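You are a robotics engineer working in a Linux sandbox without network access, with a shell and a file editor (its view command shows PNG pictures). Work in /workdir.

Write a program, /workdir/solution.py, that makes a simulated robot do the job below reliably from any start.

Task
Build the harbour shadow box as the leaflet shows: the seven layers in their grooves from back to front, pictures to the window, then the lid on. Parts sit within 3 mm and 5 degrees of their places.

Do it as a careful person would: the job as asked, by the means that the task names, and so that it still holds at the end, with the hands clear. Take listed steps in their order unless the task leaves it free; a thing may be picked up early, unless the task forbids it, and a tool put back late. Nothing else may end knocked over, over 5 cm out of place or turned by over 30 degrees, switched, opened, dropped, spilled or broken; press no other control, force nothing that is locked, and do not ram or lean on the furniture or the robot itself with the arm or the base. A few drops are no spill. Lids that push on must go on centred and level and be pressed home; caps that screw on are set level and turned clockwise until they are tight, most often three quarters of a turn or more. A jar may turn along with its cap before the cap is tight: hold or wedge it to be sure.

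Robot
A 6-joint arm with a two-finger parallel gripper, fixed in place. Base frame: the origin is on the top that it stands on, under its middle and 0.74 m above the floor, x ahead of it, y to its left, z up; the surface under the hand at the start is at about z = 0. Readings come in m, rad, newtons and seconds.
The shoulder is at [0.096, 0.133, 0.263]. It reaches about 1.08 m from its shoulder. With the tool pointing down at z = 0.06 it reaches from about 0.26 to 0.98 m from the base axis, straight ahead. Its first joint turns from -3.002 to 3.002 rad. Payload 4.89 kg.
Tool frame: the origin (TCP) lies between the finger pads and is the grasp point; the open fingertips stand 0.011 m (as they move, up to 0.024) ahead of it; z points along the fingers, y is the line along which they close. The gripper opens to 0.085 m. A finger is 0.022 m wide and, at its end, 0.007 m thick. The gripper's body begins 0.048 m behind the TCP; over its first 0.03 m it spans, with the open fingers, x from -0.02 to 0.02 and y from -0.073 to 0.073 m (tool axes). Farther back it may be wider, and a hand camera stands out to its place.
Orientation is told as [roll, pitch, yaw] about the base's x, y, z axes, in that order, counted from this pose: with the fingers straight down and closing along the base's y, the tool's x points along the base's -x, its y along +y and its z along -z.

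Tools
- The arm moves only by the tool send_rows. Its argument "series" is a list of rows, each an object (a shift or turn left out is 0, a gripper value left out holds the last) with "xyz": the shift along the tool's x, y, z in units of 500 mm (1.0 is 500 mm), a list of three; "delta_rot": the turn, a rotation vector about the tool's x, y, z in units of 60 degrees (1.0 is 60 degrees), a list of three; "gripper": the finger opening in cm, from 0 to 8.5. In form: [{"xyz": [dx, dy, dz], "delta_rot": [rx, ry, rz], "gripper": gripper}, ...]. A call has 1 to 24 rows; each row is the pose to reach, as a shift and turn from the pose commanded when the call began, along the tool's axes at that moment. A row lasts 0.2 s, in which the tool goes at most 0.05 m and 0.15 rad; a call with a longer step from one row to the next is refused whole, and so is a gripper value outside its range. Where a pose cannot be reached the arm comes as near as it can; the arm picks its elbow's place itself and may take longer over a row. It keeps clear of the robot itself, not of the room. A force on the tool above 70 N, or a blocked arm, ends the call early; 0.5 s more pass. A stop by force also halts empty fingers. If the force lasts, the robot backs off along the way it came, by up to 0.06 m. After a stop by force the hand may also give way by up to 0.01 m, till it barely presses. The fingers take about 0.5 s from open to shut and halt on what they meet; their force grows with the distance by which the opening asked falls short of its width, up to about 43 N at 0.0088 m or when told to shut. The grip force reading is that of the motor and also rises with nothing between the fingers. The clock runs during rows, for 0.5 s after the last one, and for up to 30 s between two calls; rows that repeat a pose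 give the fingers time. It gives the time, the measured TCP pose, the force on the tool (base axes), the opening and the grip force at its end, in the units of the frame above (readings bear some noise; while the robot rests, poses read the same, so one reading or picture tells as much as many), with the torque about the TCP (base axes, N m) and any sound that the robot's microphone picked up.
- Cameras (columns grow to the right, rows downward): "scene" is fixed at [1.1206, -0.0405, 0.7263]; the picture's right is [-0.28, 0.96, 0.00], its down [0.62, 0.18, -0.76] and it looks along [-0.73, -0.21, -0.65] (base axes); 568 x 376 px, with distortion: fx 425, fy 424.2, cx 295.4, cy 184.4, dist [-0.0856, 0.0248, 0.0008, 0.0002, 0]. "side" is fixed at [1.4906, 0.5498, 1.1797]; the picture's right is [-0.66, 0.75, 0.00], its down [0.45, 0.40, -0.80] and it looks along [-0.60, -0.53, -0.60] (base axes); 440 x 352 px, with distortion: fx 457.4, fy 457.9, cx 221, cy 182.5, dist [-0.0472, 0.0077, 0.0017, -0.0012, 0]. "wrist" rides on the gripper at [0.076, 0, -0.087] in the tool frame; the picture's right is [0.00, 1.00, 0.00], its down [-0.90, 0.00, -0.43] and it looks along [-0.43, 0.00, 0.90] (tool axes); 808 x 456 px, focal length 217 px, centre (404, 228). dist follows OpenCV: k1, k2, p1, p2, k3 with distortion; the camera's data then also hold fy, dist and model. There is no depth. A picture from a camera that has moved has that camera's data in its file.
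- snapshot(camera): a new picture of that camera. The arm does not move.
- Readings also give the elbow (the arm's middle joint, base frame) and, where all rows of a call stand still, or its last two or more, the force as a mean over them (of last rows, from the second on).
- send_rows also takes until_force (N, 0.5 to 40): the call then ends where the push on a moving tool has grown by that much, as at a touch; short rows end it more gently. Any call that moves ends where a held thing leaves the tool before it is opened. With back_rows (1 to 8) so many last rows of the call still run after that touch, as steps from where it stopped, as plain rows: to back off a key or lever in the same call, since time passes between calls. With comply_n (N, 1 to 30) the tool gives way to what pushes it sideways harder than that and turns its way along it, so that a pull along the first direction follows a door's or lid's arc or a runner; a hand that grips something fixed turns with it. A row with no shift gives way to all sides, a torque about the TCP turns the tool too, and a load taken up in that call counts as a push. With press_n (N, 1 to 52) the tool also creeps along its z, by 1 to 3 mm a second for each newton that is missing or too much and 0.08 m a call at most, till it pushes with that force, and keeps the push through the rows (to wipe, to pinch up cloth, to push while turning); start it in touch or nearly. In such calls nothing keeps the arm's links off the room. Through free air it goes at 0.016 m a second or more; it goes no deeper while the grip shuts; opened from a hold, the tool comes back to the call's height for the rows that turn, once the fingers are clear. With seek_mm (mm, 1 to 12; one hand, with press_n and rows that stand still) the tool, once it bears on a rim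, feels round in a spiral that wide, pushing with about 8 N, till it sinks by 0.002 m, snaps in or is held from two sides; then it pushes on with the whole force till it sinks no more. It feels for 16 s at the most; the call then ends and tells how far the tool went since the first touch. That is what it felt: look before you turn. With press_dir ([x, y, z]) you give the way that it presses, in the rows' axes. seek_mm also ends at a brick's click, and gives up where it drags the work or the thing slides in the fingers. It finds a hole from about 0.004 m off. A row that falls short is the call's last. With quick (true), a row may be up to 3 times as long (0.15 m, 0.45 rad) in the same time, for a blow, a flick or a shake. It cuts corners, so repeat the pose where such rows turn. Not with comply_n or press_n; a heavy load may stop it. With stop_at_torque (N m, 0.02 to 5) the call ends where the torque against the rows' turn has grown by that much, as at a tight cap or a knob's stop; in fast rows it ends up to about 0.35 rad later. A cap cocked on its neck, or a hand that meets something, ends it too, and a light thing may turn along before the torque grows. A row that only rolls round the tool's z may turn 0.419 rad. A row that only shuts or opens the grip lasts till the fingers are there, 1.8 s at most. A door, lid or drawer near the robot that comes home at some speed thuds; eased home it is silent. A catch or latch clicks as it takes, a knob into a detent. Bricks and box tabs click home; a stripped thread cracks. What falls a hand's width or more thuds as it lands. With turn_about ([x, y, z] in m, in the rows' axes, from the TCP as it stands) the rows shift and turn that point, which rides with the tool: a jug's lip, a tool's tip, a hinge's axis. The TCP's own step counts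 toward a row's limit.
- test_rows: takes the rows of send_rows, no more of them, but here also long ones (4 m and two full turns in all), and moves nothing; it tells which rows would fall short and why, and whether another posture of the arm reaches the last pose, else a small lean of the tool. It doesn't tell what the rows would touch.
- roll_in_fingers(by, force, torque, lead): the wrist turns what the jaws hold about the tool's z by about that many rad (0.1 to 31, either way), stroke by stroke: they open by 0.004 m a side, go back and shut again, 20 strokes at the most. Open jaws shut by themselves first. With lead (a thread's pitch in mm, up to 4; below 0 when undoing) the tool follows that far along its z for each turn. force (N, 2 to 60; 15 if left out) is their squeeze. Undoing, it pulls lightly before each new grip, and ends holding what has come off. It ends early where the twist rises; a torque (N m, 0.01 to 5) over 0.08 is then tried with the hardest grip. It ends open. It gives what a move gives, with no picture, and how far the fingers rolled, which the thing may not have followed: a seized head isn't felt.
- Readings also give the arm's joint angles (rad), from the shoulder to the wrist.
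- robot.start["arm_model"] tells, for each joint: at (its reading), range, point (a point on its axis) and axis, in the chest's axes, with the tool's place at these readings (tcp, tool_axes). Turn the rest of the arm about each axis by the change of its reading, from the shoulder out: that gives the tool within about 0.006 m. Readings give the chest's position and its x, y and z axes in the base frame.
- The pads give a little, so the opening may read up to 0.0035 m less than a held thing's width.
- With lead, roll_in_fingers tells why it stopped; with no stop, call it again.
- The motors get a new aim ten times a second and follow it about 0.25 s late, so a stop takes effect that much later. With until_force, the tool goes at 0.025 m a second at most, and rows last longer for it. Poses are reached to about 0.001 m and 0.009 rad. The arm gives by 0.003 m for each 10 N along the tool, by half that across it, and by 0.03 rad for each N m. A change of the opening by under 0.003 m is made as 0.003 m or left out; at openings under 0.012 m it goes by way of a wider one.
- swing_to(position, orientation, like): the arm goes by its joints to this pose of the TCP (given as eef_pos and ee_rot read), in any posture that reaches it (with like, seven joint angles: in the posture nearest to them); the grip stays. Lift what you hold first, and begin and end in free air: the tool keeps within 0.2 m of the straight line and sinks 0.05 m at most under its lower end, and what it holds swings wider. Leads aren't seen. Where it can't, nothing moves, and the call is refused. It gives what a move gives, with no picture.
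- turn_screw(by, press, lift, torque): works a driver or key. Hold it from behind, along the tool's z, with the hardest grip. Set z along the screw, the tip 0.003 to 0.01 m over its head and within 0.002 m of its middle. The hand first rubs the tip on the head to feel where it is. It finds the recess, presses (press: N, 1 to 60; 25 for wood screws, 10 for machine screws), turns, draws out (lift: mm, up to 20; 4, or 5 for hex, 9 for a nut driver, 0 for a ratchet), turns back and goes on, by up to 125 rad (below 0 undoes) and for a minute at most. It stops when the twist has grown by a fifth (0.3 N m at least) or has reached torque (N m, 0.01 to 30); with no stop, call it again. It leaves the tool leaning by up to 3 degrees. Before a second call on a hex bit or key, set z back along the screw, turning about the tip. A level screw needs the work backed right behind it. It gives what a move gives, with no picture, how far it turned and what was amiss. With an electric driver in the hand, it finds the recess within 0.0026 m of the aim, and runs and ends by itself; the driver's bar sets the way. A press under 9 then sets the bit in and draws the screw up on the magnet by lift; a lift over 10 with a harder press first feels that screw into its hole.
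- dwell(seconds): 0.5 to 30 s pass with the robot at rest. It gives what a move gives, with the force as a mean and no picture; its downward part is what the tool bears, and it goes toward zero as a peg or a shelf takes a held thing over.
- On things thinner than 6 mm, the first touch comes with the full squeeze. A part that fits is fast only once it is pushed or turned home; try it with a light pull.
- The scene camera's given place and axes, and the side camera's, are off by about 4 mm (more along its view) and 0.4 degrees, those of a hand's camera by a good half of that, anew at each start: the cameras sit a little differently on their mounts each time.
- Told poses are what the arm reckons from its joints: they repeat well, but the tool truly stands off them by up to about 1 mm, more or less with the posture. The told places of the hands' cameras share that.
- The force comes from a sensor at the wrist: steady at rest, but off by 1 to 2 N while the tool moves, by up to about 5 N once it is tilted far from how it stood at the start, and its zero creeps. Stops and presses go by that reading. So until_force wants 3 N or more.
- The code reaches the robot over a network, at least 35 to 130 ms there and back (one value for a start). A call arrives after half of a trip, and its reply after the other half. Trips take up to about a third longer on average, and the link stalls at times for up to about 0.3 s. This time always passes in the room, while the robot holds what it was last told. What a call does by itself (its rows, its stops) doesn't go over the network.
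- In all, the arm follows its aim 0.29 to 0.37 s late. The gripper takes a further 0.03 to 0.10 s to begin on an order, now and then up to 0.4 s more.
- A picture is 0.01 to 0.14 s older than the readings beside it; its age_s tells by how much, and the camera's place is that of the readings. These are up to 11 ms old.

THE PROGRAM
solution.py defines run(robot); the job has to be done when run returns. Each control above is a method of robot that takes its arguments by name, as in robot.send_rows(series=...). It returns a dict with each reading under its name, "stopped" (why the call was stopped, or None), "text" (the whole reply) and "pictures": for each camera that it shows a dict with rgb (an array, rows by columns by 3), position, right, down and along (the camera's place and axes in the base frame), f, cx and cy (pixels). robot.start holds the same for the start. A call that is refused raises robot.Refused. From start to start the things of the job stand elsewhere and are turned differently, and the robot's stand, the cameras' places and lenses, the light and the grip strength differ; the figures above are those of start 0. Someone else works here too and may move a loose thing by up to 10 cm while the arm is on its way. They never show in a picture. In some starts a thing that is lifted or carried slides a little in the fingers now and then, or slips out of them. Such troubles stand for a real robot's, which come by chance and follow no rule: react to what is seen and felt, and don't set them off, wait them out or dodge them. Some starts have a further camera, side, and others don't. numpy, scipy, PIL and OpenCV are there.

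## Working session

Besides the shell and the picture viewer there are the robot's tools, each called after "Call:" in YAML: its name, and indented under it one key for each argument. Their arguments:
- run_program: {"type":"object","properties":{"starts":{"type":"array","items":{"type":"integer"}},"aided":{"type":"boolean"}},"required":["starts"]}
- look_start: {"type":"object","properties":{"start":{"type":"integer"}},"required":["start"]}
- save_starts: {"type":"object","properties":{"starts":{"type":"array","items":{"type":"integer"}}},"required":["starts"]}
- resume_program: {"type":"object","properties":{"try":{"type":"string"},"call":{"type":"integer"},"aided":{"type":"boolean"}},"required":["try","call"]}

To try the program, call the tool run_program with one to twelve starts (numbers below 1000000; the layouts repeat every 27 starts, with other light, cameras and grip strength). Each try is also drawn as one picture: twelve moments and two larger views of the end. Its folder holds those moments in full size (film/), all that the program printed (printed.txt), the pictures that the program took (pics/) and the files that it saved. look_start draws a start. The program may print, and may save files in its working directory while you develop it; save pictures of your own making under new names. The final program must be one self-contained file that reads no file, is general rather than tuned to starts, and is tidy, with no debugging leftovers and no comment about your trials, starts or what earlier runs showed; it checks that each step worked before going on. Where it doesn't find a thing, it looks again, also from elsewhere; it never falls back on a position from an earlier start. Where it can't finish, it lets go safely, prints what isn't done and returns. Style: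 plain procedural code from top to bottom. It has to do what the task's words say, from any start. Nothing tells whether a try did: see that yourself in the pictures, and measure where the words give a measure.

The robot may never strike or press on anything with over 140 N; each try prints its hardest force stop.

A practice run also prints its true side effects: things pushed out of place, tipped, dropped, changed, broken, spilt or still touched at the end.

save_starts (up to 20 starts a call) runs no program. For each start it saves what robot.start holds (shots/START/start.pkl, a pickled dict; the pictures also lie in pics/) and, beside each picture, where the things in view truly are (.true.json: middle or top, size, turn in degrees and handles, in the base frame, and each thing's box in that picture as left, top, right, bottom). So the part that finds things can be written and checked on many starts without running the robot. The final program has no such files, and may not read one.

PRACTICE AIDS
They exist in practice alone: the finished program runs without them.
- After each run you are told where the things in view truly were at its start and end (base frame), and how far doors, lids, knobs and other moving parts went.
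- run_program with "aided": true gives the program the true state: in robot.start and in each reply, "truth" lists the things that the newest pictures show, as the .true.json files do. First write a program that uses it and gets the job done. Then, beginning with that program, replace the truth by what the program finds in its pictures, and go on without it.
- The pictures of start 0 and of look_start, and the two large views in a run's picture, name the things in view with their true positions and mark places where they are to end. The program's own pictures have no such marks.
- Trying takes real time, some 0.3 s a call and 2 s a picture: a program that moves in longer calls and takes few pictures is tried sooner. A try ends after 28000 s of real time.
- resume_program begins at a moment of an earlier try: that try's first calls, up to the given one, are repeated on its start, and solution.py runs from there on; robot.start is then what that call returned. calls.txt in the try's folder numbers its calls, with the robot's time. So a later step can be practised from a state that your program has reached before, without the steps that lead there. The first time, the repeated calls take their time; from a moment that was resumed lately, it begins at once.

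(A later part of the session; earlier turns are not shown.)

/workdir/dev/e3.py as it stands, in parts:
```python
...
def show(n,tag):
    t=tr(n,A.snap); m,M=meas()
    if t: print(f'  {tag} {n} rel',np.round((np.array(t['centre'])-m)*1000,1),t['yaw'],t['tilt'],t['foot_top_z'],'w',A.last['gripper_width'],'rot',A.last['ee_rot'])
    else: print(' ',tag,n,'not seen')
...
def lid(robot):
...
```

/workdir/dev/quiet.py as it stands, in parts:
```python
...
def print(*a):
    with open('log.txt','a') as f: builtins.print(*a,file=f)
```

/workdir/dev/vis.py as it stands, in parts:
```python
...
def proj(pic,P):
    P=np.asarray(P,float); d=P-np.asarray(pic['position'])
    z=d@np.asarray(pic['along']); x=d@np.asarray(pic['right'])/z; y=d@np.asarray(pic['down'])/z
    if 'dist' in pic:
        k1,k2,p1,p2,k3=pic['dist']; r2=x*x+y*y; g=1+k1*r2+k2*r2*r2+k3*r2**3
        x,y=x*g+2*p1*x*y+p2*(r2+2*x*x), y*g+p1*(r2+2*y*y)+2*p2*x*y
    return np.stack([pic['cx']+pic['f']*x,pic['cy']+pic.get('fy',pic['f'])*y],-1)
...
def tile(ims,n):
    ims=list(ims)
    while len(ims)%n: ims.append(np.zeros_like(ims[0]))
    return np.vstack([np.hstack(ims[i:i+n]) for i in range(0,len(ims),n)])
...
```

Call:
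run_program:
  starts: [1,3,5,7,13,21,34,42]
  aided: true

```text
start 1: the program ran to its end; ended at 250 s after 206 calls; force stops 0; side effects: none; picture: runs/008_start1/film.png
truly, at the start (base frame, m): sun layer middle [0.254, -0.426, 0.066], turned -180.0 degrees; cloud layer middle [0.704, -0.261, 0.066], turned -180.0 degrees; cliff layer middle [0.704, -0.421, 0.066], turned -180.0 degrees; boat layer middle [0.254, -0.301, 0.066], turned -180.0 degrees; whale layer middle [0.704, -0.181, 0.066], turned -180.0 degrees; surf layer middle [0.254, -0.364, 0.066], turned -180.0 degrees; kelp layer middle [0.704, -0.341, 0.066], turned -180.0 degrees; shadow box lid middle [0.254, -0.2, 0.027], turned -180.0 degrees; shadow box case middle [0.479, -0.255, 0.078], turned -180.0 degrees
truly, at the end (base frame, m): sun layer middle [0.479, -0.294, 0.082], turned -180.0 degrees; cloud layer middle [0.704, -0.257, 0.066], turned -180.0 degrees; cliff layer middle [0.479, -0.268, 0.082], turned -180.0 degrees; boat layer middle [0.48, -0.255, 0.082], turned -180.0 degrees; whale layer middle [0.479, -0.242, 0.082], turned 180.0 degrees; surf layer middle [0.479, -0.229, 0.082], turned -180.0 degrees; kelp layer middle [0.479, -0.216, 0.082], turned 180.0 degrees; shadow box lid middle [0.48, -0.255, 0.159], turned -180.0 degrees; shadow box case middle [0.479, -0.255, 0.078], turned -180.0 degrees; shadow box project board middle [0.479, -0.295, 0.013], turned -180.0 degrees; shadow box leaflet middle [0.461, -0.565, 0.133], turned -180.0 degrees

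start 3: the program ran to its end; ended at 236 s after 206 calls; force stops 0; side effects: none; picture: runs/008_start3/film.png
truly, at the start (base frame, m): sun layer middle [0.255, -0.427, 0.066], turned -180.0 degrees; cloud layer middle [0.705, -0.262, 0.066], turned -180.0 degrees; cliff layer middle [0.705, -0.422, 0.066], turned -180.0 degrees; boat layer middle [0.255, -0.302, 0.066], turned -180.0 degrees; whale layer middle [0.705, -0.182, 0.066], turned 180.0 degrees; surf layer middle [0.255, -0.365, 0.066], turned -180.0 degrees; kelp layer middle [0.705, -0.342, 0.066], turned -180.0 degrees; shadow box lid middle [0.255, -0.2, 0.027], turned -180.0 degrees; shadow box leaflet middle [0.475, -0.566, 0.133], turned 179.0 degrees; shadow box case middle [0.48, -0.255, 0.078], turned -180.0 degrees; shadow box project board middle [0.48, -0.295, 0.013], turned -180.0 degrees
truly, at the end (base frame, m): sun layer middle [0.48, -0.294, 0.082], turned 180.0 degrees; cloud layer middle [0.48, -0.281, 0.082], turned 180.0 degrees; cliff layer middle [0.48, -0.268, 0.082], turned 180.0 degrees; boat layer middle [0.48, -0.255, 0.082], turned -180.0 degrees; whale layer middle [0.48, -0.242, 0.082], turned 180.0 degrees; surf layer middle [0.48, -0.229, 0.082], turned -180.0 degrees; kelp layer middle [0.48, -0.216, 0.082], turned -180.0 degrees; shadow box lid middle [0.481, -0.255, 0.159], turned 180.0 degrees; shadow box case middle [0.48, -0.255, 0.078], turned 180.0 degrees; shadow box project board middle [0.48, -0.295, 0.013], turned 180.0 degrees; shadow box leaflet middle [0.475, -0.566, 0.133], turned 179.0 degrees

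start 5: the program ran to its end; ended at 244 s after 207 calls; force stops 0; side effects: none; picture: runs/008_start5/film.png
truly, at the start (base frame, m): sun layer middle [0.204, -0.376, 0.066], turned -180.0 degrees; cloud layer middle [0.654, -0.211, 0.066], turned -180.0 degrees; cliff layer middle [0.654, -0.371, 0.066], turned -180.0 degrees; boat layer middle [0.204, -0.251, 0.066], turned -180.0 degrees; whale layer middle [0.654, -0.131, 0.066], turned -180.0 degrees; surf layer middle [0.204, -0.314, 0.066], turned -180.0 degrees; kelp layer middle [0.654, -0.291, 0.066], turned -180.0 degrees; shadow box lid middle [0.204, -0.15, 0.027], turned -180.0 degrees; shadow box case middle [0.429, -0.205, 0.078], turned -180.0 degrees; shadow box project board middle [0.429, -0.245, 0.013], turned -180.0 degrees
truly, at the end (base frame, m): sun layer middle [0.429, -0.243, 0.082], turned 180.0 degrees; cloud layer middle [0.429, -0.23, 0.082], turned 180.0 degrees; cliff layer middle [0.43, -0.218, 0.082], turned -180.0 degrees; whale layer middle [0.429, -0.192, 0.082], turned 180.0 degrees; surf layer middle [0.43, -0.179, 0.082], turned -180.0 degrees; kelp layer middle [0.429, -0.166, 0.082], turned -180.0 degrees; shadow box lid middle [0.43, -0.205, 0.159], turned -180.0 degrees; shadow box case middle [0.429, -0.205, 0.078], turned -180.0 degrees; shadow box project board middle [0.429, -0.245, 0.013], turned -180.0 degrees; shadow box leaflet middle [0.424, -0.519, 0.133], turned 178.0 degrees

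start 7: the program ran to its end; ended at 231 s after 206 calls; force stops 0; side effects: none; picture: runs/008_start7/film.png
truly, at the start (base frame, m): sun layer middle [0.255, -0.426, 0.066], turned -180.0 degrees; cloud layer middle [0.705, -0.261, 0.066], turned -180.0 degrees; cliff layer middle [0.705, -0.421, 0.066], turned -180.0 degrees; boat layer middle [0.255, -0.301, 0.066], turned -180.0 degrees; whale layer middle [0.705, -0.181, 0.066], turned 180.0 degrees; surf layer middle [0.255, -0.364, 0.066], turned -180.0 degrees; kelp layer middle [0.705, -0.341, 0.066], turned -180.0 degrees; shadow box lid middle [0.255, -0.2, 0.027], turned -180.0 degrees; shadow box case middle [0.48, -0.255, 0.078], turned -180.0 degrees; shadow box project board middle [0.48, -0.295, 0.013], turned -180.0 degrees
truly, at the end (base frame, m): sun layer middle [0.48, -0.294, 0.082], turned -180.0 degrees; cloud layer middle [0.48, -0.281, 0.082], turned 180.0 degrees; cliff layer middle [0.48, -0.268, 0.082], turned -180.0 degrees; boat layer middle [0.255, -0.3, 0.066], turned -180.0 degrees; whale layer middle [0.48, -0.242, 0.082], turned 180.0 degrees; surf layer middle [0.48, -0.229, 0.082], turned 180.0 degrees; kelp layer middle [0.48, -0.216, 0.082], turned 180.0 degrees; shadow box lid middle [0.48, -0.255, 0.159], turned 180.0 degrees; shadow box case middle [0.48, -0.255, 0.078], turned -180.0 degrees; shadow box project board middle [0.48, -0.295, 0.013], turned -180.0 degrees; shadow box leaflet middle [0.486, -0.571, 0.133], turned 178.0 degrees

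start 13: the program ran to its end; ended at 249 s after 206 calls; force stops 0; side effects: none; picture: runs/008_start13/film.png
truly, at the start (base frame, m): sun layer middle [0.254, -0.326, 0.066], turned -180.0 degrees; cloud layer middle [0.704, -0.161, 0.066], turned -180.0 degrees; cliff layer middle [0.704, -0.321, 0.066], turned -180.0 degrees; boat layer middle [0.254, -0.201, 0.066], turned -180.0 degrees; whale layer middle [0.704, -0.081, 0.066], turned -180.0 degrees; surf layer middle [0.254, -0.264, 0.066], turned -180.0 degrees; kelp layer middle [0.704, -0.241, 0.066], turned -180.0 degrees; shadow box lid middle [0.254, -0.1, 0.027], turned -180.0 degrees; shadow box case middle [0.479, -0.155, 0.078], turned -180.0 degrees
truly, at the end (base frame, m): sun layer middle [0.254, -0.327, 0.066], turned -180.0 degrees; cloud layer middle [0.48, -0.181, 0.082], turned -180.0 degrees; cliff layer middle [0.48, -0.168, 0.082], turned -180.0 degrees; boat layer middle [0.479, -0.155, 0.082], turned -180.0 degrees; whale layer middle [0.479, -0.142, 0.082], turned -180.0 degrees; surf layer middle [0.479, -0.129, 0.082], turned -180.0 degrees; kelp layer middle [0.48, -0.116, 0.082], turned -180.0 degrees; shadow box lid middle [0.479, -0.155, 0.159], turned -180.0 degrees; shadow box case middle [0.479, -0.155, 0.078], turned -180.0 degrees; shadow box project board middle [0.479, -0.195, 0.013], turned -180.0 degrees; shadow box leaflet middle [0.48, -0.459, 0.133], turned -180.0 degrees

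start 21: the program ran to its end; ended at 237 s after 206 calls; force stops 0; side effects: none; picture: runs/008_start21/film.png
truly, at the start (base frame, m): sun layer middle [0.254, -0.376, 0.066], turned -180.0 degrees; cloud layer middle [0.704, -0.211, 0.066], turned -180.0 degrees; cliff layer middle [0.704, -0.371, 0.066], turned -180.0 degrees; boat layer middle [0.254, -0.251, 0.066], turned -180.0 degrees; whale layer middle [0.704, -0.131, 0.066], turned -180.0 degrees; surf layer middle [0.254, -0.314, 0.066], turned -180.0 degrees; kelp layer middle [0.704, -0.291, 0.066], turned -180.0 degrees; shadow box lid middle [0.254, -0.15, 0.027], turned -180.0 degrees; shadow box case middle [0.479, -0.205, 0.078], turned -180.0 degrees; shadow box project board middle [0.479, -0.245, 0.013], turned -180.0 degrees
truly, at the end (base frame, m): sun layer middle [0.479, -0.244, 0.082], turned -180.0 degrees; cloud layer middle [0.479, -0.231, 0.082], turned -180.0 degrees; cliff layer middle [0.48, -0.218, 0.082], turned -180.0 degrees; boat layer middle [0.48, -0.205, 0.082], turned -180.0 degrees; whale layer middle [0.479, -0.192, 0.082], turned -180.0 degrees; surf layer middle [0.48, -0.179, 0.082], turned 180.0 degrees; kelp layer middle [0.48, -0.166, 0.082], turned -180.0 degrees; shadow box lid middle [0.48, -0.205, 0.159], turned -180.0 degrees; shadow box case middle [0.479, -0.205, 0.078], turned -180.0 degrees; shadow box project board middle [0.479, -0.245, 0.013], turned -180.0 degrees; shadow box leaflet middle [0.487, -0.516, 0.133], turned -179.0 degrees

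start 34: the program ran to its end; ended at 234 s after 206 calls; force stops 0; side effects: none; picture: runs/008_start34/film.png
truly, at the start (base frame, m): sun layer middle [0.255, -0.427, 0.066], turned -180.0 degrees; cloud layer middle [0.705, -0.262, 0.066], turned -180.0 degrees; cliff layer middle [0.705, -0.422, 0.066], turned -180.0 degrees; boat layer middle [0.255, -0.302, 0.066], turned -180.0 degrees; whale layer middle [0.705, -0.182, 0.066], turned 180.0 degrees; surf layer middle [0.255, -0.365, 0.066], turned -180.0 degrees; kelp layer middle [0.705, -0.342, 0.066], turned -180.0 degrees; shadow box lid middle [0.255, -0.2, 0.027], turned -180.0 degrees; shadow box case middle [0.48, -0.255, 0.078], turned -180.0 degrees; shadow box leaflet middle [0.486, -0.571, 0.133], turned 178.0 degrees; shadow box project board middle [0.48, -0.295, 0.013], turned -180.0 degrees
truly, at the end (base frame, m): sun layer middle [0.651, -0.261, 0.026], turned -178.0 degrees; cloud layer middle [0.48, -0.28, 0.086], turned 179.0 degrees; cliff layer middle [0.481, -0.268, 0.086], turned 179.0 degrees; boat layer middle [0.481, -0.254, 0.086], turned 179.0 degrees; whale layer middle [0.482, -0.241, 0.087], turned 179.0 degrees; surf layer middle [0.495, -0.204, 0.168], turned -170.0 degrees; kelp layer middle [0.483, -0.216, 0.087], turned 179.0 degrees; shadow box lid middle [0.232, -0.23, 0.027], turned 178.0 degrees; shadow box case middle [0.481, -0.254, 0.082], turned 179.0 degrees; shadow box project board middle [0.48, -0.295, 0.013], turned 180.0 degrees; shadow box leaflet middle [0.486, -0.571, 0.133], turned 178.0 degrees

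start 42: the program ran to its end; ended at 244 s after 206 calls; force stops 0; side effects: none; picture: runs/008_start42/film.png
truly, at the start (base frame, m): sun layer middle [0.254, -0.426, 0.066], turned -180.0 degrees; cloud layer middle [0.704, -0.261, 0.066], turned -180.0 degrees; cliff layer middle [0.704, -0.421, 0.066], turned -180.0 degrees; boat layer middle [0.254, -0.301, 0.066], turned -180.0 degrees; whale layer middle [0.704, -0.181, 0.066], turned -180.0 degrees; surf layer middle [0.254, -0.364, 0.066], turned -180.0 degrees; kelp layer middle [0.704, -0.341, 0.066], turned -180.0 degrees; shadow box lid middle [0.254, -0.2, 0.027], turned -180.0 degrees
truly, at the end (base frame, m): sun layer middle [0.48, -0.293, 0.082], turned -180.0 degrees; cloud layer middle [0.479, -0.281, 0.082], turned -180.0 degrees; cliff layer middle [0.48, -0.268, 0.082], turned 180.0 degrees; boat layer middle [0.48, -0.255, 0.082], turned 180.0 degrees; whale layer middle [0.479, -0.242, 0.082], turned -180.0 degrees; surf layer middle [0.479, -0.229, 0.082], turned -180.0 degrees; kelp layer middle [0.479, -0.216, 0.082], turned -180.0 degrees; shadow box lid middle [0.479, -0.255, 0.159], turned -180.0 degrees; shadow box case middle [0.479, -0.255, 0.078], turned -180.0 degrees; shadow box project board middle [0.479, -0.295, 0.013], turned -180.0 degrees; shadow box leaflet middle [0.52, -0.567, 0.133], turned 178.0 degrees
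```

```bash
cd /workdir; cat > dev/odd.py <<'EOF'
import sys,re,glob
for d in sorted(glob.glob(f'runs/{sys.argv[1]}_*')):
    print('==',d); n=0
    for l in open(d+'/log.txt'):
        m=re.search(r'(\w+) (\w+) rel \[(.*?)\]',l)
        bad=l.startswith('STOP') or 'not seen' in l
        if m:
            v=[float(x) for x in m[3].split()]
            ref=(-9.5,0,-25) if m[2]=='lid' else (0,0,-63)
            bad=max(abs(a-b) for a,b in zip(v,ref))>1.8
        if bad:
            n+=1
            if n<9: print('  ',l.strip()[:175])
EOF
python3 dev/odd.py 008
```

```text
== runs/008_start1
   STOP t 71.1 p [0.7042, -0.2607, 0.1593] r [0.001, -0.002, 0.002] F [0.2, 0.1, -0.6] T [-0.01, 0.03, 0.01] w 0.0 g 30.1 stop stopped in row 3: the held thing left the tool; the
   up cloud rel [ 1.000e-01  3.500e+00 -2.235e+02] -180.0 92 [0.009, 0.123] w 0.0 rot [0.001, -0.002, 0.002]
   hover cloud rel [ 224.9   20.3 -207.5] -180.0 92 [0.009, 0.123] w 0.0 rot [0.001, -0.002, 0.262]
   in cloud rel [225.4  24.  -99.1] -180.0 92 [0.009, 0.123] w 0.0 rot [0.004, -0.002, 0.004]
   STOP t 247.1 p [0.4894, -0.2555, 0.1839] r [0.004, 0.441, 0.0] F [0.3, -1.6, 0.8] T [0.34, -0.04, -0.13] w 0.024 g 38.2 stop stopped in row 1: the force on the tool changed by
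== runs/008_start13
   STOP t 42.6 p [0.2542, -0.3253, 0.1592] r [0.002, 0.002, -0.002] F [0.4, 0.3, -0.6] T [-0.05, 0.05, -0.01] w 0.0 g 24.4 stop stopped in row 3: the held thing left the tool; th
   up sun rel [   0.    -2.1 -223.2] -180.0 88 [0.009, 0.123] w 0.0 rot [0.002, 0.002, -0.002]
   hover sun rel [-225.  -149.8 -207.5] -180.0 88 [0.009, 0.123] w 0.0 rot [0.004, 0.002, 0.257]
   in sun rel [-224.  -133.2 -106.9] -180.0 88 [0.009, 0.123] w 0.0 rot [0.003, 0.002, 0.004]
   STOP t 245.9 p [0.4889, -0.1554, 0.1839] r [0.004, 0.438, 0.002] F [1.1, 0.8, 1.0] T [-0.07, 0.06, 0.05] w 0.0239 g 31.7 stop stopped in row 1: the force on the tool changed b
== runs/008_start21
   STOP t 233.7 p [0.4897, -0.2054, 0.1834] r [0.0, 0.438, 0.0] F [-2.9, 1.4, -2.0] T [-0.15, -0.28, 0.08] w 0.024 g 20.8 stop stopped in row 1: the force on the tool changed by 
== runs/008_start3
   STOP t 233.3 p [0.4905, -0.2553, 0.1839] r [-0.002, 0.44, 0.002] F [1.2, -0.6, 1.3] T [0.07, 0.13, -0.07] w 0.024 g 38.8 stop stopped in row 1: the force on the tool changed b
== runs/008_start34
   STOP t 40.8 p [0.3792, -0.3436, 0.2888] r [0.002, 0.003, -0.002] F [-0.4, -0.2, 0.5] T [0.05, -0.08, 0.02] w 0.0 g 24.6 stop stopped in row 6: the held thing left the tool; th
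   hover sun rel [-146.4  -90.4 -206.6] -180.0 97 [0.009, 0.122] w 0.0 rot [-0.002, 0.0, 0.258]
   in sun rel [-146.7  -73.4 -107.4] -180.0 97 [0.009, 0.122] w 0.0 rot [0.0, -0.002, 0.007]
   up surf rel [ -0.1   2.3 -63.3] -179.0 89 [0.169, 0.283] w 0.0035 rot [0.0, -0.002, 0.003]
   hover surf rel [ -1.4   2.  -63.1] -164.0 89 [0.153, 0.267] w 0.0035 rot [0.002, 0.0, 0.259]
   STOP t 181.2 p [0.4805, -0.2331, 0.2663] r [0.002, -0.002, 0.259] F [-0.6, 0.6, 0.6] T [-0.04, -0.15, 0.03] w 0.0035 g 29.5 stop stopped in row 1: the force on the tool change
   STOP t 184.1 p [0.4798, -0.2283, 0.2646] r [-0.002, 0.002, 0.005] F [-0.9, 0.2, -0.8] T [-0.02, -0.12, 0.02] w 0.0035 g 29.8 stop stopped in row 1: the force on the tool chang
   STOP t 185.2 p [0.4799, -0.2284, 0.264] r [-0.002, -0.002, 0.005] F [-0.9, 0.3, 0.7] T [-0.03, -0.16, 0.02] w 0.0035 g 29.8 stop stopped in row 1: the force on the tool change
== runs/008_start42
   STOP t 241.2 p [0.4896, -0.2547, 0.1842] r [-0.002, 0.442, 0.0] F [1.8, -1.9, 1.0] T [0.23, 0.1, -0.13] w 0.0241 g 39.0 stop stopped in row 1: the force on the tool changed by
== runs/008_start5
   in surf rel [  0.5   0.3 -83.1] -180.0 90 [0.025, 0.139] w 0.0028 rot [0.0, 0.002, 0.0]
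   STOP t 241.3 p [0.4397, -0.2053, 0.1836] r [-0.001, 0.441, -0.002] F [1.3, 1.3, 1.0] T [-0.12, 0.13, 0.08] w 0.0241 g 34.0 stop stopped in row 1: the force on the tool changed
== runs/008_start7
   STOP t 115.6 p [0.2553, -0.3002, 0.1591] r [0.002, 0.002, 0.0] F [-0.3, 0.2, -0.9] T [-0.04, -0.04, -0.01] w 0.0 g 31.7 stop stopped in row 3: the held thing left the tool; th
   up boat rel [   0.    -0.5 -223.1] -180.0 90 [0.009, 0.123] w 0.0 rot [0.002, 0.002, 0.0]
   hover boat rel [-224.2  -44.3 -206.7] -180.0 90 [0.009, 0.123] w 0.0 rot [0.004, 0.002, 0.258]
   in boat rel [-223.8  -44.6  -99.3] -180.0 90 [0.009, 0.123] w 0.0 rot [-0.004, 0.0, 0.002]
   up lid rel [-10.2  -0.4 -27.4] 180.0 0 [0.175, 0.213] w 0.0237 rot [0.004, 0.438, 0.0]
   hover lid rel [-10.5   0.  -27.7] 180.0 0 [0.175, 0.212] w 0.0237 rot [0.004, 0.438, 0.0]
   STOP t 228.4 p [0.4899, -0.2553, 0.1864] r [0.003, 0.438, 0.0] F [0.4, -0.6, 0.7] T [0.13, -0.01, -0.07] w 0.0237 g 38.8 stop stopped in row 1: the force on the tool changed b
   down lid rel [ -9.9   0.3 -27.4] 180.0 0 [0.141, 0.177] w 0.0237 rot [0.003, 0.438, 0.0]
```

```bash
cd /workdir; grep -E "surf|boat" runs/008_start5/log.txt | cut -c1-170; grep -n -A5 "hover surf" runs/008_start5/log.txt | cut -c1-170;  grep -E "STOP" runs/008_start1/log.txt | cut -c100-400; grep -E "surf" runs/008_start34/log.txt | cut -c1-170; python3 -c "
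import sys; sys.path.insert(0,'dev')
from vis import *
def G(r,n): return pickle.load(open(f'runs/{r}/{n}.pkl','rb'))['rgb'][:,204:604,::-1]
ims=[G('008_start1','cloud_up'),G('008_start1','whale_over'),G('008_start34','cloud_front'),G('008_start34','cloud_up'),G('008_start34','surf_front'),G('008_start34','surf_shut'),G('008_start34','surf_up'),G('008_start5','surf_in')]
cv2.imwrite('v/a.png',tile(ims,4))
"
```

```text
boat at t 118.8 p [0.2043, -0.251, 0.1297] r [0.0, 0.0, 0.0] F [0.4, -0.3, 0.6] T [0.04, 0.06, 0.01] w 0.0248 g 0.0 stop None
  shut boat rel [ -0.3   0.9 -63.6] -180.0 90 [0.009, 0.123] w 0.0021 rot [0.002, 0.0, 0.0]
  up boat rel [ -0.6   0.6 -63.6] -180.0 90 [0.169, 0.283] w 0.0021 rot [0.0, 0.0, 0.0]
  hover boat rel [ -0.5   0.2 -63.3] -165.0 90 [0.153, 0.267] w 0.0021 rot [0.002, 0.0, 0.258]
  in boat rel [  0.4   0.1 -63.5] 180.0 90 [0.045, 0.159] w 0.0021 rot [0.002, 0.0, -0.002]
{'name': 'boat layer', 'centre': [0.429, -0.205, 0.082], 'size': [0.152, 0.114, 0.002], 'yaw': -180.0, 'tilt': 90, 'foot_top_z': [0.025, 0.139]}
surf at t 173.6 p [0.2041, -0.3136, 0.129] r [0.0, 0.0, 0.0] F [0.2, -0.6, 0.2] T [0.08, 0.03, 0.0] w 0.0248 g 0.0 stop None
  shut surf rel [ -0.1   0.5 -63.2] -180.0 90 [0.009, 0.123] w 0.0021 rot [0.0, 0.0, 0.0]
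  up surf rel [ -0.2   0.4 -63.1] 180.0 90 [0.17, 0.284] w 0.0021 rot [-0.002, 0.0, 0.0]
  hover surf rel [ -0.3   0.1 -63.4] -165.0 90 [0.153, 0.267] w 0.0021 rot [0.0, 0.002, 0.258]
  in surf rel [  0.5   0.3 -83.1] -180.0 90 [0.025, 0.139] w 0.0028 rot [0.0, 0.002, 0.0]
{'name': 'surf layer', 'centre': [0.43, -0.179, 0.082], 'size': [0.152, 0.114, 0.002], 'yaw': -180.0, 'tilt': 90, 'foot_top_z': [0.025, 0.139]}
54:  hover surf rel [ -0.3   0.1 -63.4] -165.0 90 [0.153, 0.267] w 0.0021 rot [0.0, 0.002, 0.258]
55-dip t 183.4 p [0.4296, -0.1833, 0.2634] r [0.0, 0.002, 0.256] F [0.8, -0.6, 0.4] T [0.09, 0.11, 0.0] w 0.0021 g 27.0 stop None
56-square t 185.4 p [0.4294, -0.1785, 0.2629] r [0.0, 0.002, 0.0] F [0.4, -0.5, 0.7] T [0.08, 0.05, 0.01] w 0.0021 g 27.3 stop None
57-mouth t 186.7 p [0.4292, -0.179, 0.2475] r [0.0, 0.002, 0.0] F [0.2, -0.4, 0.3] T [0.05, 0.01, 0.0] w 0.0021 g 27.0 stop None
58-down t 190.7 p [0.4295, -0.1793, 0.1651] r [0.0, 0.002, 0.0] F [0.0, 0.2, 0.7] T [-0.03, 0.01, 0.0] w 0.0028 g 0.1 stop None
59-  in surf rel [  0.5   0.3 -83.1] -180.0 90 [0.025, 0.139] w 0.0028 rot [0.0, 0.002, 0.0]
 0.01] w 0.0 g 30.1 stop stopped in row 3: the held thing left the tool; the commanded pose is now the measured one
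0.13] w 0.024 g 38.2 stop stopped in row 1: the force on the tool changed by as much as was asked; the commanded pose now lies on the row's line, as far along as the tool got
surf at t 170.9 p [0.2552, -0.3609, 0.1285] r [0.002, -0.002, 0.004] F [-0.4, 0.2, -0.1] T [0.0, -0.07, 0.04] w 0.0248 g 0.1 stop None
  shut surf rel [ -0.2   0.2 -63.6] -180.0 92 [0.009, 0.123] w 0.0049 rot [-0.012, -0.002, -0.001]
  up surf rel [ -0.1   2.3 -63.3] -179.0 89 [0.169, 0.283] w 0.0035 rot [0.0, -0.002, 0.003]
  hover surf rel [ -1.4   2.  -63.1] -164.0 89 [0.153, 0.267] w 0.0035 rot [0.002, 0.0, 0.259]
  in surf rel [  1.1   2.4 -63. ] -179.0 89 [0.141, 0.261] w 0.0035 rot [-0.002, -0.002, 0.005]
{'name': 'surf layer', 'centre': [0.479, -0.225, 0.168], 'size': [0.152, 0.114, 0.002], 'yaw': -177.0, 'tilt': 92, 'foot_top_z': [0.08, 0.255]}
```

View /workdir/v/a.png

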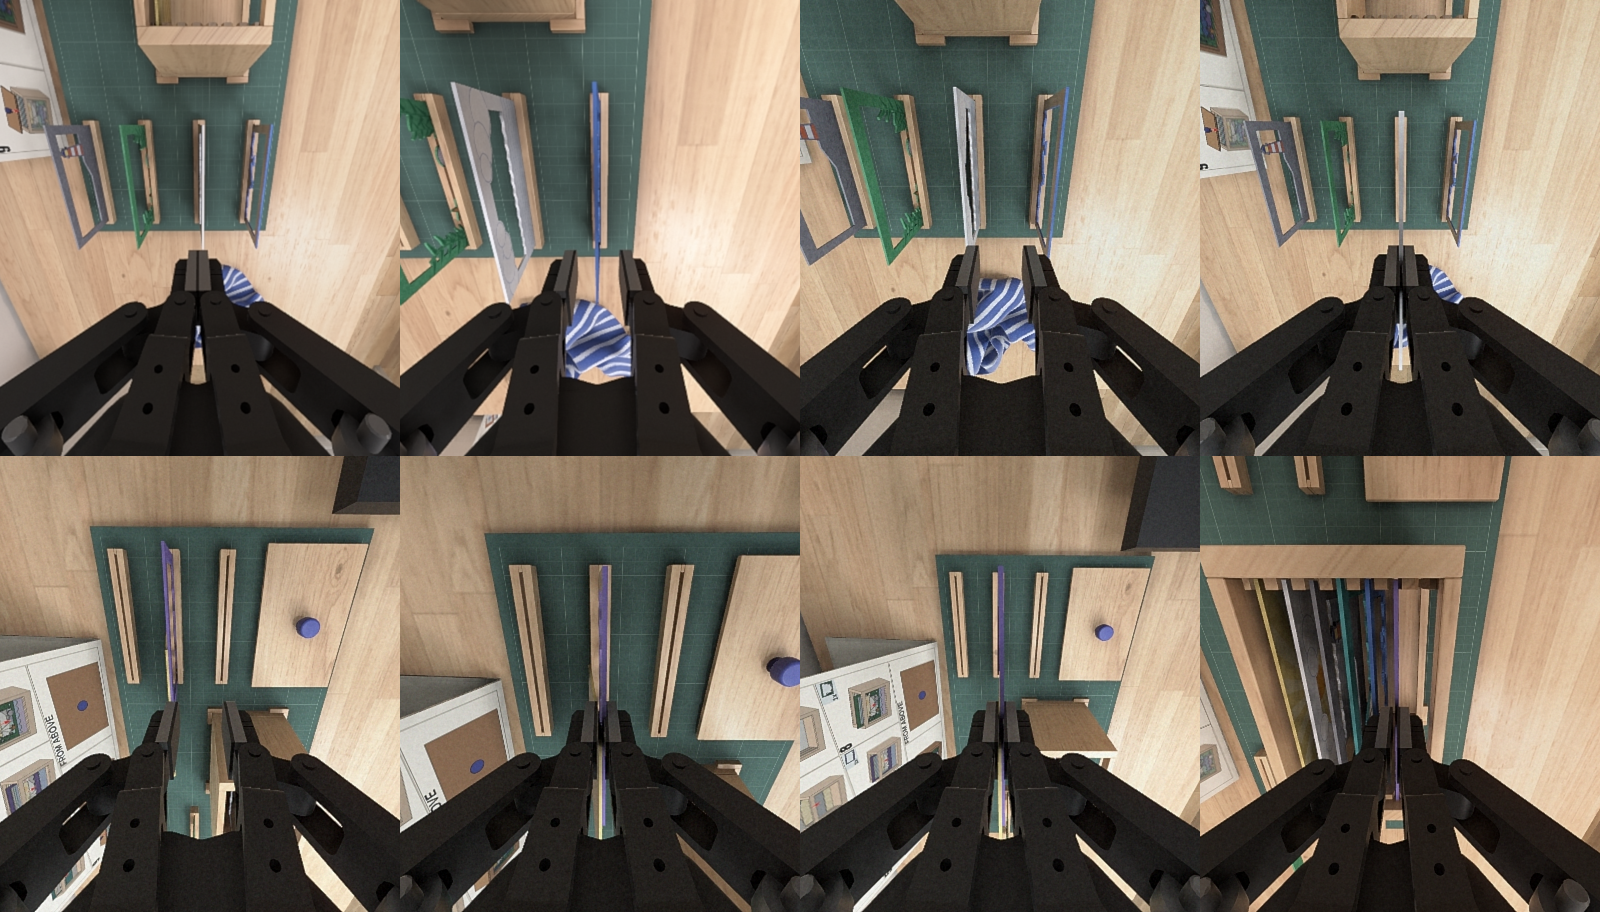

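```bash
cd /workdir; mkdir -p src; cat > src/10_head.py <<'EOF'
"""Builds the harbour shadow box: seven layers into their grooves, back to front, then the lid.

Lengths are in metres, angles in radians. A pose is a pair (position, axes as columns).
A layer's axes are: along its width, out of its picture, up. The case's are: along its
length, out of its window, up, from the middle of its rim. The lid's start at its top face.
"""
from types import SimpleNamespace

import cv2
import numpy as np
from scipy.optimize import least_squares, linear_sum_assignment
from scipy.spatial.transform import Rotation

# The layers in the leaflet's order, each with its paint as a share of the case's wood (R, G, B).
PAINTS = {
    "sun": (0.85, 0.90, 0.60),
    "cloud": (0.80, 0.95, 1.20),
    "cliff": (0.48, 0.56, 0.76),
    "boat": (0.25, 0.62, 0.78),
    "whale": (0.26, 0.46, 0.96),
    "surf": (0.48, 0.44, 0.96),
    "kelp": (0.25, 0.58, 0.44),
}
BARE_BACK = (0.55, 0.52, 0.48)

LAYER_WIDTH, LAYER_HEIGHT, LAYER_THICKNESS = 0.152, 0.114, 0.002
CASE_LENGTH, CASE_DEPTH, CASE_HEIGHT = 0.1772, 0.1110, 0.138
OPENING_LENGTH, OPENING_DEPTH = 0.1532, 0.0952
GROOVE_PITCH = 0.013
SEATED_TOP = -0.008              # a seated layer's top edge, from the rim
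LID_TOP, LID_PLUG = 0.014, 0.006  # from the lid's underside
KNOB_HEIGHT = 0.022
MAT_THICKNESS = 0.009

FINGERTIPS = 0.024               # ahead of the TCP with the fingers nearly shut
CAMERA_IN_TOOL = np.array([0.076, 0.0, -0.087])
HAND_IN_PICTURE = np.array([(340, 240), (315, 290), (260, 298), (85, 456),
                            (723, 456), (548, 298), (493, 290), (468, 240)])
BASE_PLATE = (np.array([0.0, 0.0, 0.088]), np.eye(3), np.array([0.152, 0.217, 0.022]))

UP = np.array([0.0, 0.0, 1.0])
FINGERS_DOWN = np.diag([-1.0, 1.0, -1.0])


class GiveUp(Exception):
    """The job cannot be taken any further."""


# ---------------------------------------------------------------- geometry

def turn(vector):
    return Rotation.from_rotvec(vector).as_matrix()


def turn_between(start, end):
    return Rotation.from_matrix(end @ start.T).as_rotvec()


def unit(vector):
    return vector / np.maximum(np.linalg.norm(vector, axis=-1, keepdims=True), 1e-12)


def yaw_of(axes):
    return np.arctan2(axes[1, 0], axes[0, 0])


def placed(pose, points):
    return pose[0] + np.asarray(points, float) @ pose[1].T


def nudged(pose, change):
    """The pose shifted along and turned about its own axes."""
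    return pose[0] + pose[1] @ change[:3], pose[1] @ turn(change[3:6])


def rectangle(length, depth):
    """The four sides of a level rectangle, as pairs of ends."""
    corners = np.array([[-1, -1, 0], [1, -1, 0], [1, 1, 0], [-1, 1, 0]]) * [length / 2, depth / 2, 0]
    return np.stack([corners, np.roll(corners, -1, axis=0)], axis=1)


def spread(lines, count, margin=0.04):
    """Evenly spaced points on each line."""
    share = np.linspace(margin, 1 - margin, count)[:, None]
    return lines[..., :1, :] * (1 - share) + lines[..., 1:, :] * share


def case_box(case):
    return case[0] - UP * CASE_HEIGHT / 2, case[1], np.array([CASE_LENGTH, CASE_DEPTH, CASE_HEIGHT]) / 2


def hidden(eye, points, box):
    """Whether the box (middle, axes, half sizes) lies between the eye and each point."""
    middle, axes, half = box
    start = (eye - middle) @ axes
    step = (points - eye) @ axes + 1e-9
    low, high = (-half - start) / step, (half - start) / step
    enter, leave = np.minimum(low, high).max(-1), np.maximum(low, high).min(-1)
    return (enter < leave) & (enter < 0.98) & (leave > 0)


RIM_LINES = np.concatenate([rectangle(CASE_LENGTH, CASE_DEPTH), rectangle(OPENING_LENGTH, OPENING_DEPTH)])
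LID_LINES = rectangle(CASE_LENGTH, CASE_DEPTH)
LAYER_LINES = rectangle(LAYER_WIDTH, LAYER_HEIGHT)[:, :, [0, 2, 1]]      # bottom, side, top, side
LAYER_OUTWARD = unit(LAYER_LINES.mean(axis=1))


EOF
cat > src/20_pictures.py <<'EOF'
# ---------------------------------------------------------------- pictures

def make_view(picture, on_hand, mount):
    rgb = picture["rgb"].astype(np.float32)
    free = np.ones(rgb.shape[:2], np.float32)
    if on_hand:
        cv2.fillPoly(free, [HAND_IN_PICTURE.astype(np.int32)], 0)
    free[:2] = free[-2:] = free[:, :2] = free[:, -2:] = 0
    told = np.array(picture["position"], float), np.stack([picture[k] for k in ("right", "down", "along")], axis=1)
    soft = cv2.GaussianBlur(rgb, (0, 0), 0.7)
    across = cv2.Sobel(soft, cv2.CV_32F, 1, 0, scale=1 / 8)
    down = cv2.Sobel(soft, cv2.CV_32F, 0, 1, scale=1 / 8)
    slopes = np.dstack([(across * across).sum(2), (across * down).sum(2), (down * down).sum(2)])
    return SimpleNamespace(rgb=rgb, soft=soft, slopes=slopes, free=free, told=told,
                           pose=nudged(told, mount) if on_hand else told,
                           focal=np.array([picture["f"], picture.get("fy", picture["f"])]),
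                           centre=np.array([picture["cx"], picture["cy"]]) - 0.5, dist=picture.get("dist"))


def project(view, points, pose=None):
    eye, axes = pose or view.pose
    local = (points - eye) @ axes
    flat = local[..., :2] / np.maximum(local[..., 2:], 1e-4)
    if view.dist is not None:
        k1, k2, p1, p2, k3 = view.dist
        x, y = np.moveaxis(np.clip(flat, -1.2, 1.2), -1, 0)
        r2 = x * x + y * y
        gain = 1 + r2 * (k1 + r2 * (k2 + r2 * k3))
        flat = np.stack([x * gain + 2 * p1 * x * y + p2 * (r2 + 2 * x * x),
                         y * gain + 2 * p2 * x * y + p1 * (r2 + 2 * y * y)], axis=-1)
    return view.centre + view.focal * flat


def read(image, pixels):
    """The image's values at any array of pixel places; zero outside it."""
    flat = np.clip(pixels.reshape(-1, 2), -9, 9999).astype(np.float32)
    padded = np.pad(flat, ((0, -len(flat) % 512), (0, 0))).reshape(-1, 512, 2)
    values = cv2.remap(image, padded, None, cv2.INTER_LINEAR)
    return values.reshape((-1,) + image.shape[2:])[:len(flat)].reshape(pixels.shape[:-1] + image.shape[2:])


def in_sight(view, points, boxes=()):
    seen = read(view.free, project(view, points)) > 0.99
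    for box in boxes:
        seen &= ~hidden(view.pose[0], points, box)
    return seen


def slope_along(slopes, direction):
    x, y = direction[..., 0], direction[..., 1]
    return np.sqrt(np.maximum(slopes[..., 0] * x * x + 2 * slopes[..., 1] * x * y + slopes[..., 2] * y * y, 0))


def edge_strength(slopes, along):
    """From 0 to 1: how clearly an edge runs in this direction of the picture."""
    contrast = slope_along(slopes, along[..., ::-1] * [1, -1]) - 1.5 * slope_along(slopes, along)
    contrast = np.maximum(contrast - 1, 0)
    return contrast / (contrast + 8)


def plane_grid(middle, half_size, height, cell):
    steps = np.arange(-half_size, half_size, cell)
    x, y = np.meshgrid(middle[0] + steps, middle[1] + steps)
    return np.stack([x, y, np.full_like(x, height)], axis=-1)


def is_green(colours):
    red, green, blue = np.moveaxis(colours, -1, 0)
    return (green > 1.1 * red + 4) & (blue > red) & (green > 0.93 * blue) & (green < 1.35 * blue)


def is_blue(colours):
    red, green, blue = np.moveaxis(colours, -1, 0)
    return (blue > 1.3 * red + 5) & (blue > 1.3 * green + 5)


def sweep_plane(views, middle, half_size, height, lines, count, boxes=()):
    """Level poses at this height at which the views agree best on edges along the given lines."""
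    cell = 0.002
    grid = plane_grid(middle, half_size, height, cell)
    maps = []
    for view in views:
        pixels = project(view, grid)
        slopes = read(cv2.GaussianBlur(view.slopes, (0, 0), 0.8), pixels)
        steep = unit(view.pose[0] - grid)[..., 2] > 0.5
        seen = in_sight(view, grid, boxes) & steep
        maps.append((seen, slopes[seen], np.gradient(pixels, axis=1)[seen], np.gradient(pixels, axis=0)[seen]))
    votes = sum(seen.astype(np.float32) for seen, *_ in maps)
    angles = np.radians(np.arange(0, 180, 1.5))
    strengths = np.zeros((len(angles),) + votes.shape, np.float32)
    for strength, angle in zip(strengths, angles):
        for seen, slopes, per_x, per_y in maps:
            strength[seen] += np.sqrt(edge_strength(slopes, unit(per_x * np.cos(angle) + per_y * np.sin(angle))))
        strength[:] = (strength / (votes + 0.3)) ** 2 * (votes > 1)
    crosswise = np.abs(lines[:, 0, 1] - lines[:, 1, 1]) > 1e-6
    reach = int(np.linalg.norm(lines, axis=-1).max() / cell) + 2
    scores = np.zeros_like(strengths)
    for k, angle in enumerate(angles):
        for group, source in ((lines[~crosswise], k), (lines[crosswise], (k + len(angles) // 2) % len(angles))):
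            if len(group):
                spots = np.rint(spread(group, 120, 0).reshape(-1, 3) @ turn(UP * angle).T / cell).astype(int) + reach
                kernel = np.zeros((2 * reach + 1, 2 * reach + 1), np.float32)
                np.add.at(kernel, (spots[:, 1], spots[:, 0]), 1 / (120 * len(lines)))
                scores[k] += cv2.filter2D(strengths[source], -1, kernel, borderType=cv2.BORDER_CONSTANT)
    best, best_angle = scores.max(axis=0), angles[scores.argmax(axis=0)]
    found = []
    for _ in range(count):
        at = np.unravel_index(best.argmax(), best.shape)
        pose = grid[at], turn(UP * best_angle[at])
        found.append(pose)
        near = np.abs((grid - pose[0]) @ pose[1])
        best[(near[..., 0] < 0.04) & (near[..., 1] < 0.008)] = 0
    return found


def find_edge_points(view, lines, twins, reach, boxes):
    """For points along each line, the pixel nearby at which the picture has that edge.

    A twin is a second edge that runs beside its line, like the two borders of a layer's cut face.
    """
    points = spread(lines, 24)
    pixels, beside = project(view, points), project(view, spread(twins, 24))
    along = np.broadcast_to(unit(pixels[:, -1:] - pixels[:, :1]), pixels.shape)
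    normal = along[..., ::-1] * [1, -1]
    offsets = np.arange(-reach, reach + 0.01, 0.25)
    probes = offsets[:, None] * normal[:, :, None]
    seen = in_sight(view, points, boxes)
    strength = sum(weight * edge_strength(read(view.slopes, at[:, :, None] + probes), along[:, :, None])
                   for weight, at in ((0.6, pixels), (0.4, beside))) * seen[..., None]
    shared = cv2.blur(strength.transpose(1, 0, 2).reshape(24, -1), (1, 7)).reshape(24, len(lines), -1)
    strength = np.sqrt(strength * shared.transpose(1, 0, 2)) * (1 - 0.25 * (offsets / reach) ** 2)
    peak = np.clip(strength.argmax(-1), 1, len(offsets) - 2)
    before, top, after = (np.take_along_axis(strength, peak[..., None] + k, -1)[..., 0] for k in (-1, 0, 1))
    good = (top > 0.12) & (top >= before) & (top >= after)
    shift = offsets[peak] + 0.125 * (after - before) / np.maximum(2 * top - before - after, 1e-6)
    return np.nonzero(good)[0], (pixels + shift[..., None] * normal)[good], seen.sum()


def line_misses(view, lines, index, pixels, pose=None):
    ends = project(view, lines, pose)[index]
    return ((pixels - ends[:, 0]) * unit(ends[:, 1] - ends[:, 0])[:, ::-1] * [1, -1]).sum(-1)


def fit_pose(views, pose, model, slack, reaches, boxes=()):
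    """Fits a thing's edges to the views. Gives its pose and the share of its edges that was seen there.

    model(pose, eye) gives the lines and their twins in the thing's own axes; slack is how far
    each of the six coordinates is expected to be off.
    """
    slack = np.asarray(slack, float)
    change = np.zeros(6)
    for reach in reaches:
        now = nudged(pose, change * slack)
        shapes = [model(now, view.pose[0]) for view in views]
        found = [find_edge_points(view, placed(now, lines), placed(now, twins), reach, boxes)
                 for view, (lines, twins) in zip(views, shapes)]

        def misses(change):
            trial = nudged(pose, change * slack)
            return np.concatenate([line_misses(view, placed(trial, lines), index, pixels)
                                   for view, (lines, _), (index, pixels, _) in zip(views, shapes, found)] + [change])

        fit = least_squares(misses, change, loss="cauchy", f_scale=max(0.4, reach / 5), max_nfev=15)
        change = fit.x
    return nudged(pose, change * slack), (np.abs(fit.fun[:-6]) < 0.8).sum() / max(sum(f[2] for f in found), 30)


def rim_model(pose, eye):
    return RIM_LINES, RIM_LINES


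def lid_model(pose, eye):
    return LID_LINES, LID_LINES


def layer_model(pose, eye):
    """A layer's outline as seen from the eye, and the inner border of those cut faces that show."""
    local = (eye - pose[0]) @ pose[1]
    near = np.array([0, np.copysign(LAYER_THICKNESS / 2, local[1]), 0])
    shows = ((local - LAYER_LINES[:, 0]) * LAYER_OUTWARD).sum(-1) > 0
    return LAYER_LINES + np.where(shows, -1, 1)[:, None, None] * near, LAYER_LINES + near


def standing_model(pose, eye):
    """As layer_model, without the foot that a stand hides."""
    foot = [-1, -1, 0.025 - LAYER_HEIGHT / 2]
    return tuple(np.maximum(lines[1:], foot) for lines in layer_model(pose, eye))


def calibrate(views, case):
    """Fits the hand camera's error on its mount together with the case's pose."""
    slack = np.array([0.003] * 3 + [0.006] * 3 + [0.01, 0.01, 0.01, 0.002, 0.002, 0.05])
    change = np.zeros(12)
    for reach in (6, 4, 2.5, 1.5, 1.5):
        lines = placed(nudged(case, (change * slack)[6:]), RIM_LINES)
        found = [find_edge_points(view, lines, lines, reach, ()) for view in views]

        def misses(change):
            mount, shift = np.split(change * slack, 2)
            lines = placed(nudged(case, shift), RIM_LINES)
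            return np.concatenate([line_misses(view, lines, index, pixels, nudged(view.told, mount))
                                   for view, (index, pixels, _) in zip(views, found)] + [change])

        fit = least_squares(misses, change, loss="cauchy", f_scale=max(0.4, reach / 4), max_nfev=25)
        change = fit.x
        for view in views:
            view.pose = nudged(view.told, (change * slack)[:6])
    share = (np.abs(fit.fun[:-12]) < 0.8).sum() / max(sum(f[2] for f in found), 30)
    return (change * slack)[:6], nudged(case, (change * slack)[6:]), share


def colours_at(views, points, boxes=()):
    return np.concatenate([read(view.rgb, project(view, points))[in_sight(view, points, boxes)] for view in views])


EOF
cat > dev/off.py <<'EOF'
import sys,glob,pickle,time,numpy as np,cv2
sys.path.insert(0,'/workdir/dev')
from vis import tile
src=''.join(open(f).read() for f in sorted(glob.glob('/workdir/src/*.py')))
exec(compile(src,'src','exec'),globals())
np.set_printoptions(precision=2,suppress=True,linewidth=160)
def P(run,n): return pickle.load(open(f'{run}/{n}.pkl','rb'))
def V(run,n,mount=np.zeros(6)): return make_view(P(run,n),True,mount)
def TR(run,ns):
    T={}
    for n in ns:
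        for t in P(run,n)['truth']: T[t['name'].replace(' layer','').replace('shadow box ','')]=t
    return T
RUNS=['/workdir/runs/005_start2']+sorted(glob.glob('/workdir/runs/008_*'))
EOF
cat > dev/t1.py <<'EOF'
from off import *
out={}
for run in RUNS:
    t0=time.time()
    sv=[V(run,f'survey{k}') for k in range(6)]; T=TR(run,[f'survey{k}' for k in range(6)])
    mid=np.array(T['sun']['centre'])+[.225,.131,0]
    c=sweep_plane(sv,mid,0.36,0.147,RIM_LINES,3); t1=time.time()
    fits=[fit_pose(sv,p,rim_model,[.01,.01,.01,1e-5,1e-5,.05],(4,2.5,1.5)) for p in c]
    case=max(fits,key=lambda f:f[1])[0]
    cv=[V(run,f'cal{k}') for k in range(4)]
    m,case,sh=calibrate(cv+sv,case); t2=time.time()
    print(run[-10:],np.array([f[1] for f in fits]),'mount',m*1000,'case',(case[0]-T['case']['centre']-[0,0,.069])*1000,turn_between(np.eye(3),case[1])*1000,round(sh,2),round(t1-t0,1),round(t2-t1,1))
    out[run]=(m,case)
pickle.dump(out,open('/workdir/dev/cal.pkl','wb'))
EOF
cd dev; python3 t1.py
```

```text
005_start2 [0.98 0.82 0.83] mount [ 2.37  0.6   3.09  1.28 -0.42  0.38] case [-0.05  0.76 -0.01] [-3.58  1.03 -0.43] 0.98 3.0 0.4
008_start1 [0.97 0.84 0.83] mount [0.96 0.09 0.66 2.99 0.61 5.46] case [ 0.3   0.31 -0.53] [-5.82  1.15 -0.26] 0.98 2.8 0.3
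08_start13 [0.98 0.84 0.82] mount [-1.69 -1.76 -1.48  2.5  -0.82 -1.12] case [ 0.36  0.66 -0.96] [-1.97  1.48  0.49] 0.98 2.7 0.4
08_start21 [0.96 0.84 0.85] mount [ 0.04  0.73 -2.47 -3.12  1.69  1.13] case [ 0.68  0.59 -0.96] [-3.81 -0.98  0.08] 0.98 2.6 0.3
008_start3 [0.97 0.83 0.83] mount [-2.81 -0.68 -5.56  1.33  0.9   4.51] case [ 0.5  -0.1  -0.79] [-1.24  0.58 -0.93] 0.97 2.4 0.3
08_start34 [0.97 0.85 0.78] mount [ 2.98  0.37  1.64  2.46  0.95 -1.65] case [-3.56  3.56  0.59] [-6.27  0.07 -1.41] 0.88 2.5 0.3
08_start42 [0.96 0.86 0.78] mount [-0.45 -0.32  3.63  6.07  0.04  2.29] case [ 0.83  0.33 -0.5 ] [-4.29  2.57  0.22] 0.97 2.6 0.3
008_start5 [0.96 0.82 0.85] mount [ 3.42 -1.57  1.21 -2.54 -4.72 -0.88] case [ 0.13  0.18 -0.87] [-5.7   2.5  -1.29] 0.98 2.5 0.3
008_start7 [0.97 0.82 0.83] mount [ 1.67  0.09 -2.73 -2.47 -0.15  1.98] case [ 0.58  0.64 -0.23] [-5.47  0.07 -1.39] 0.97 2.5 0.3
```

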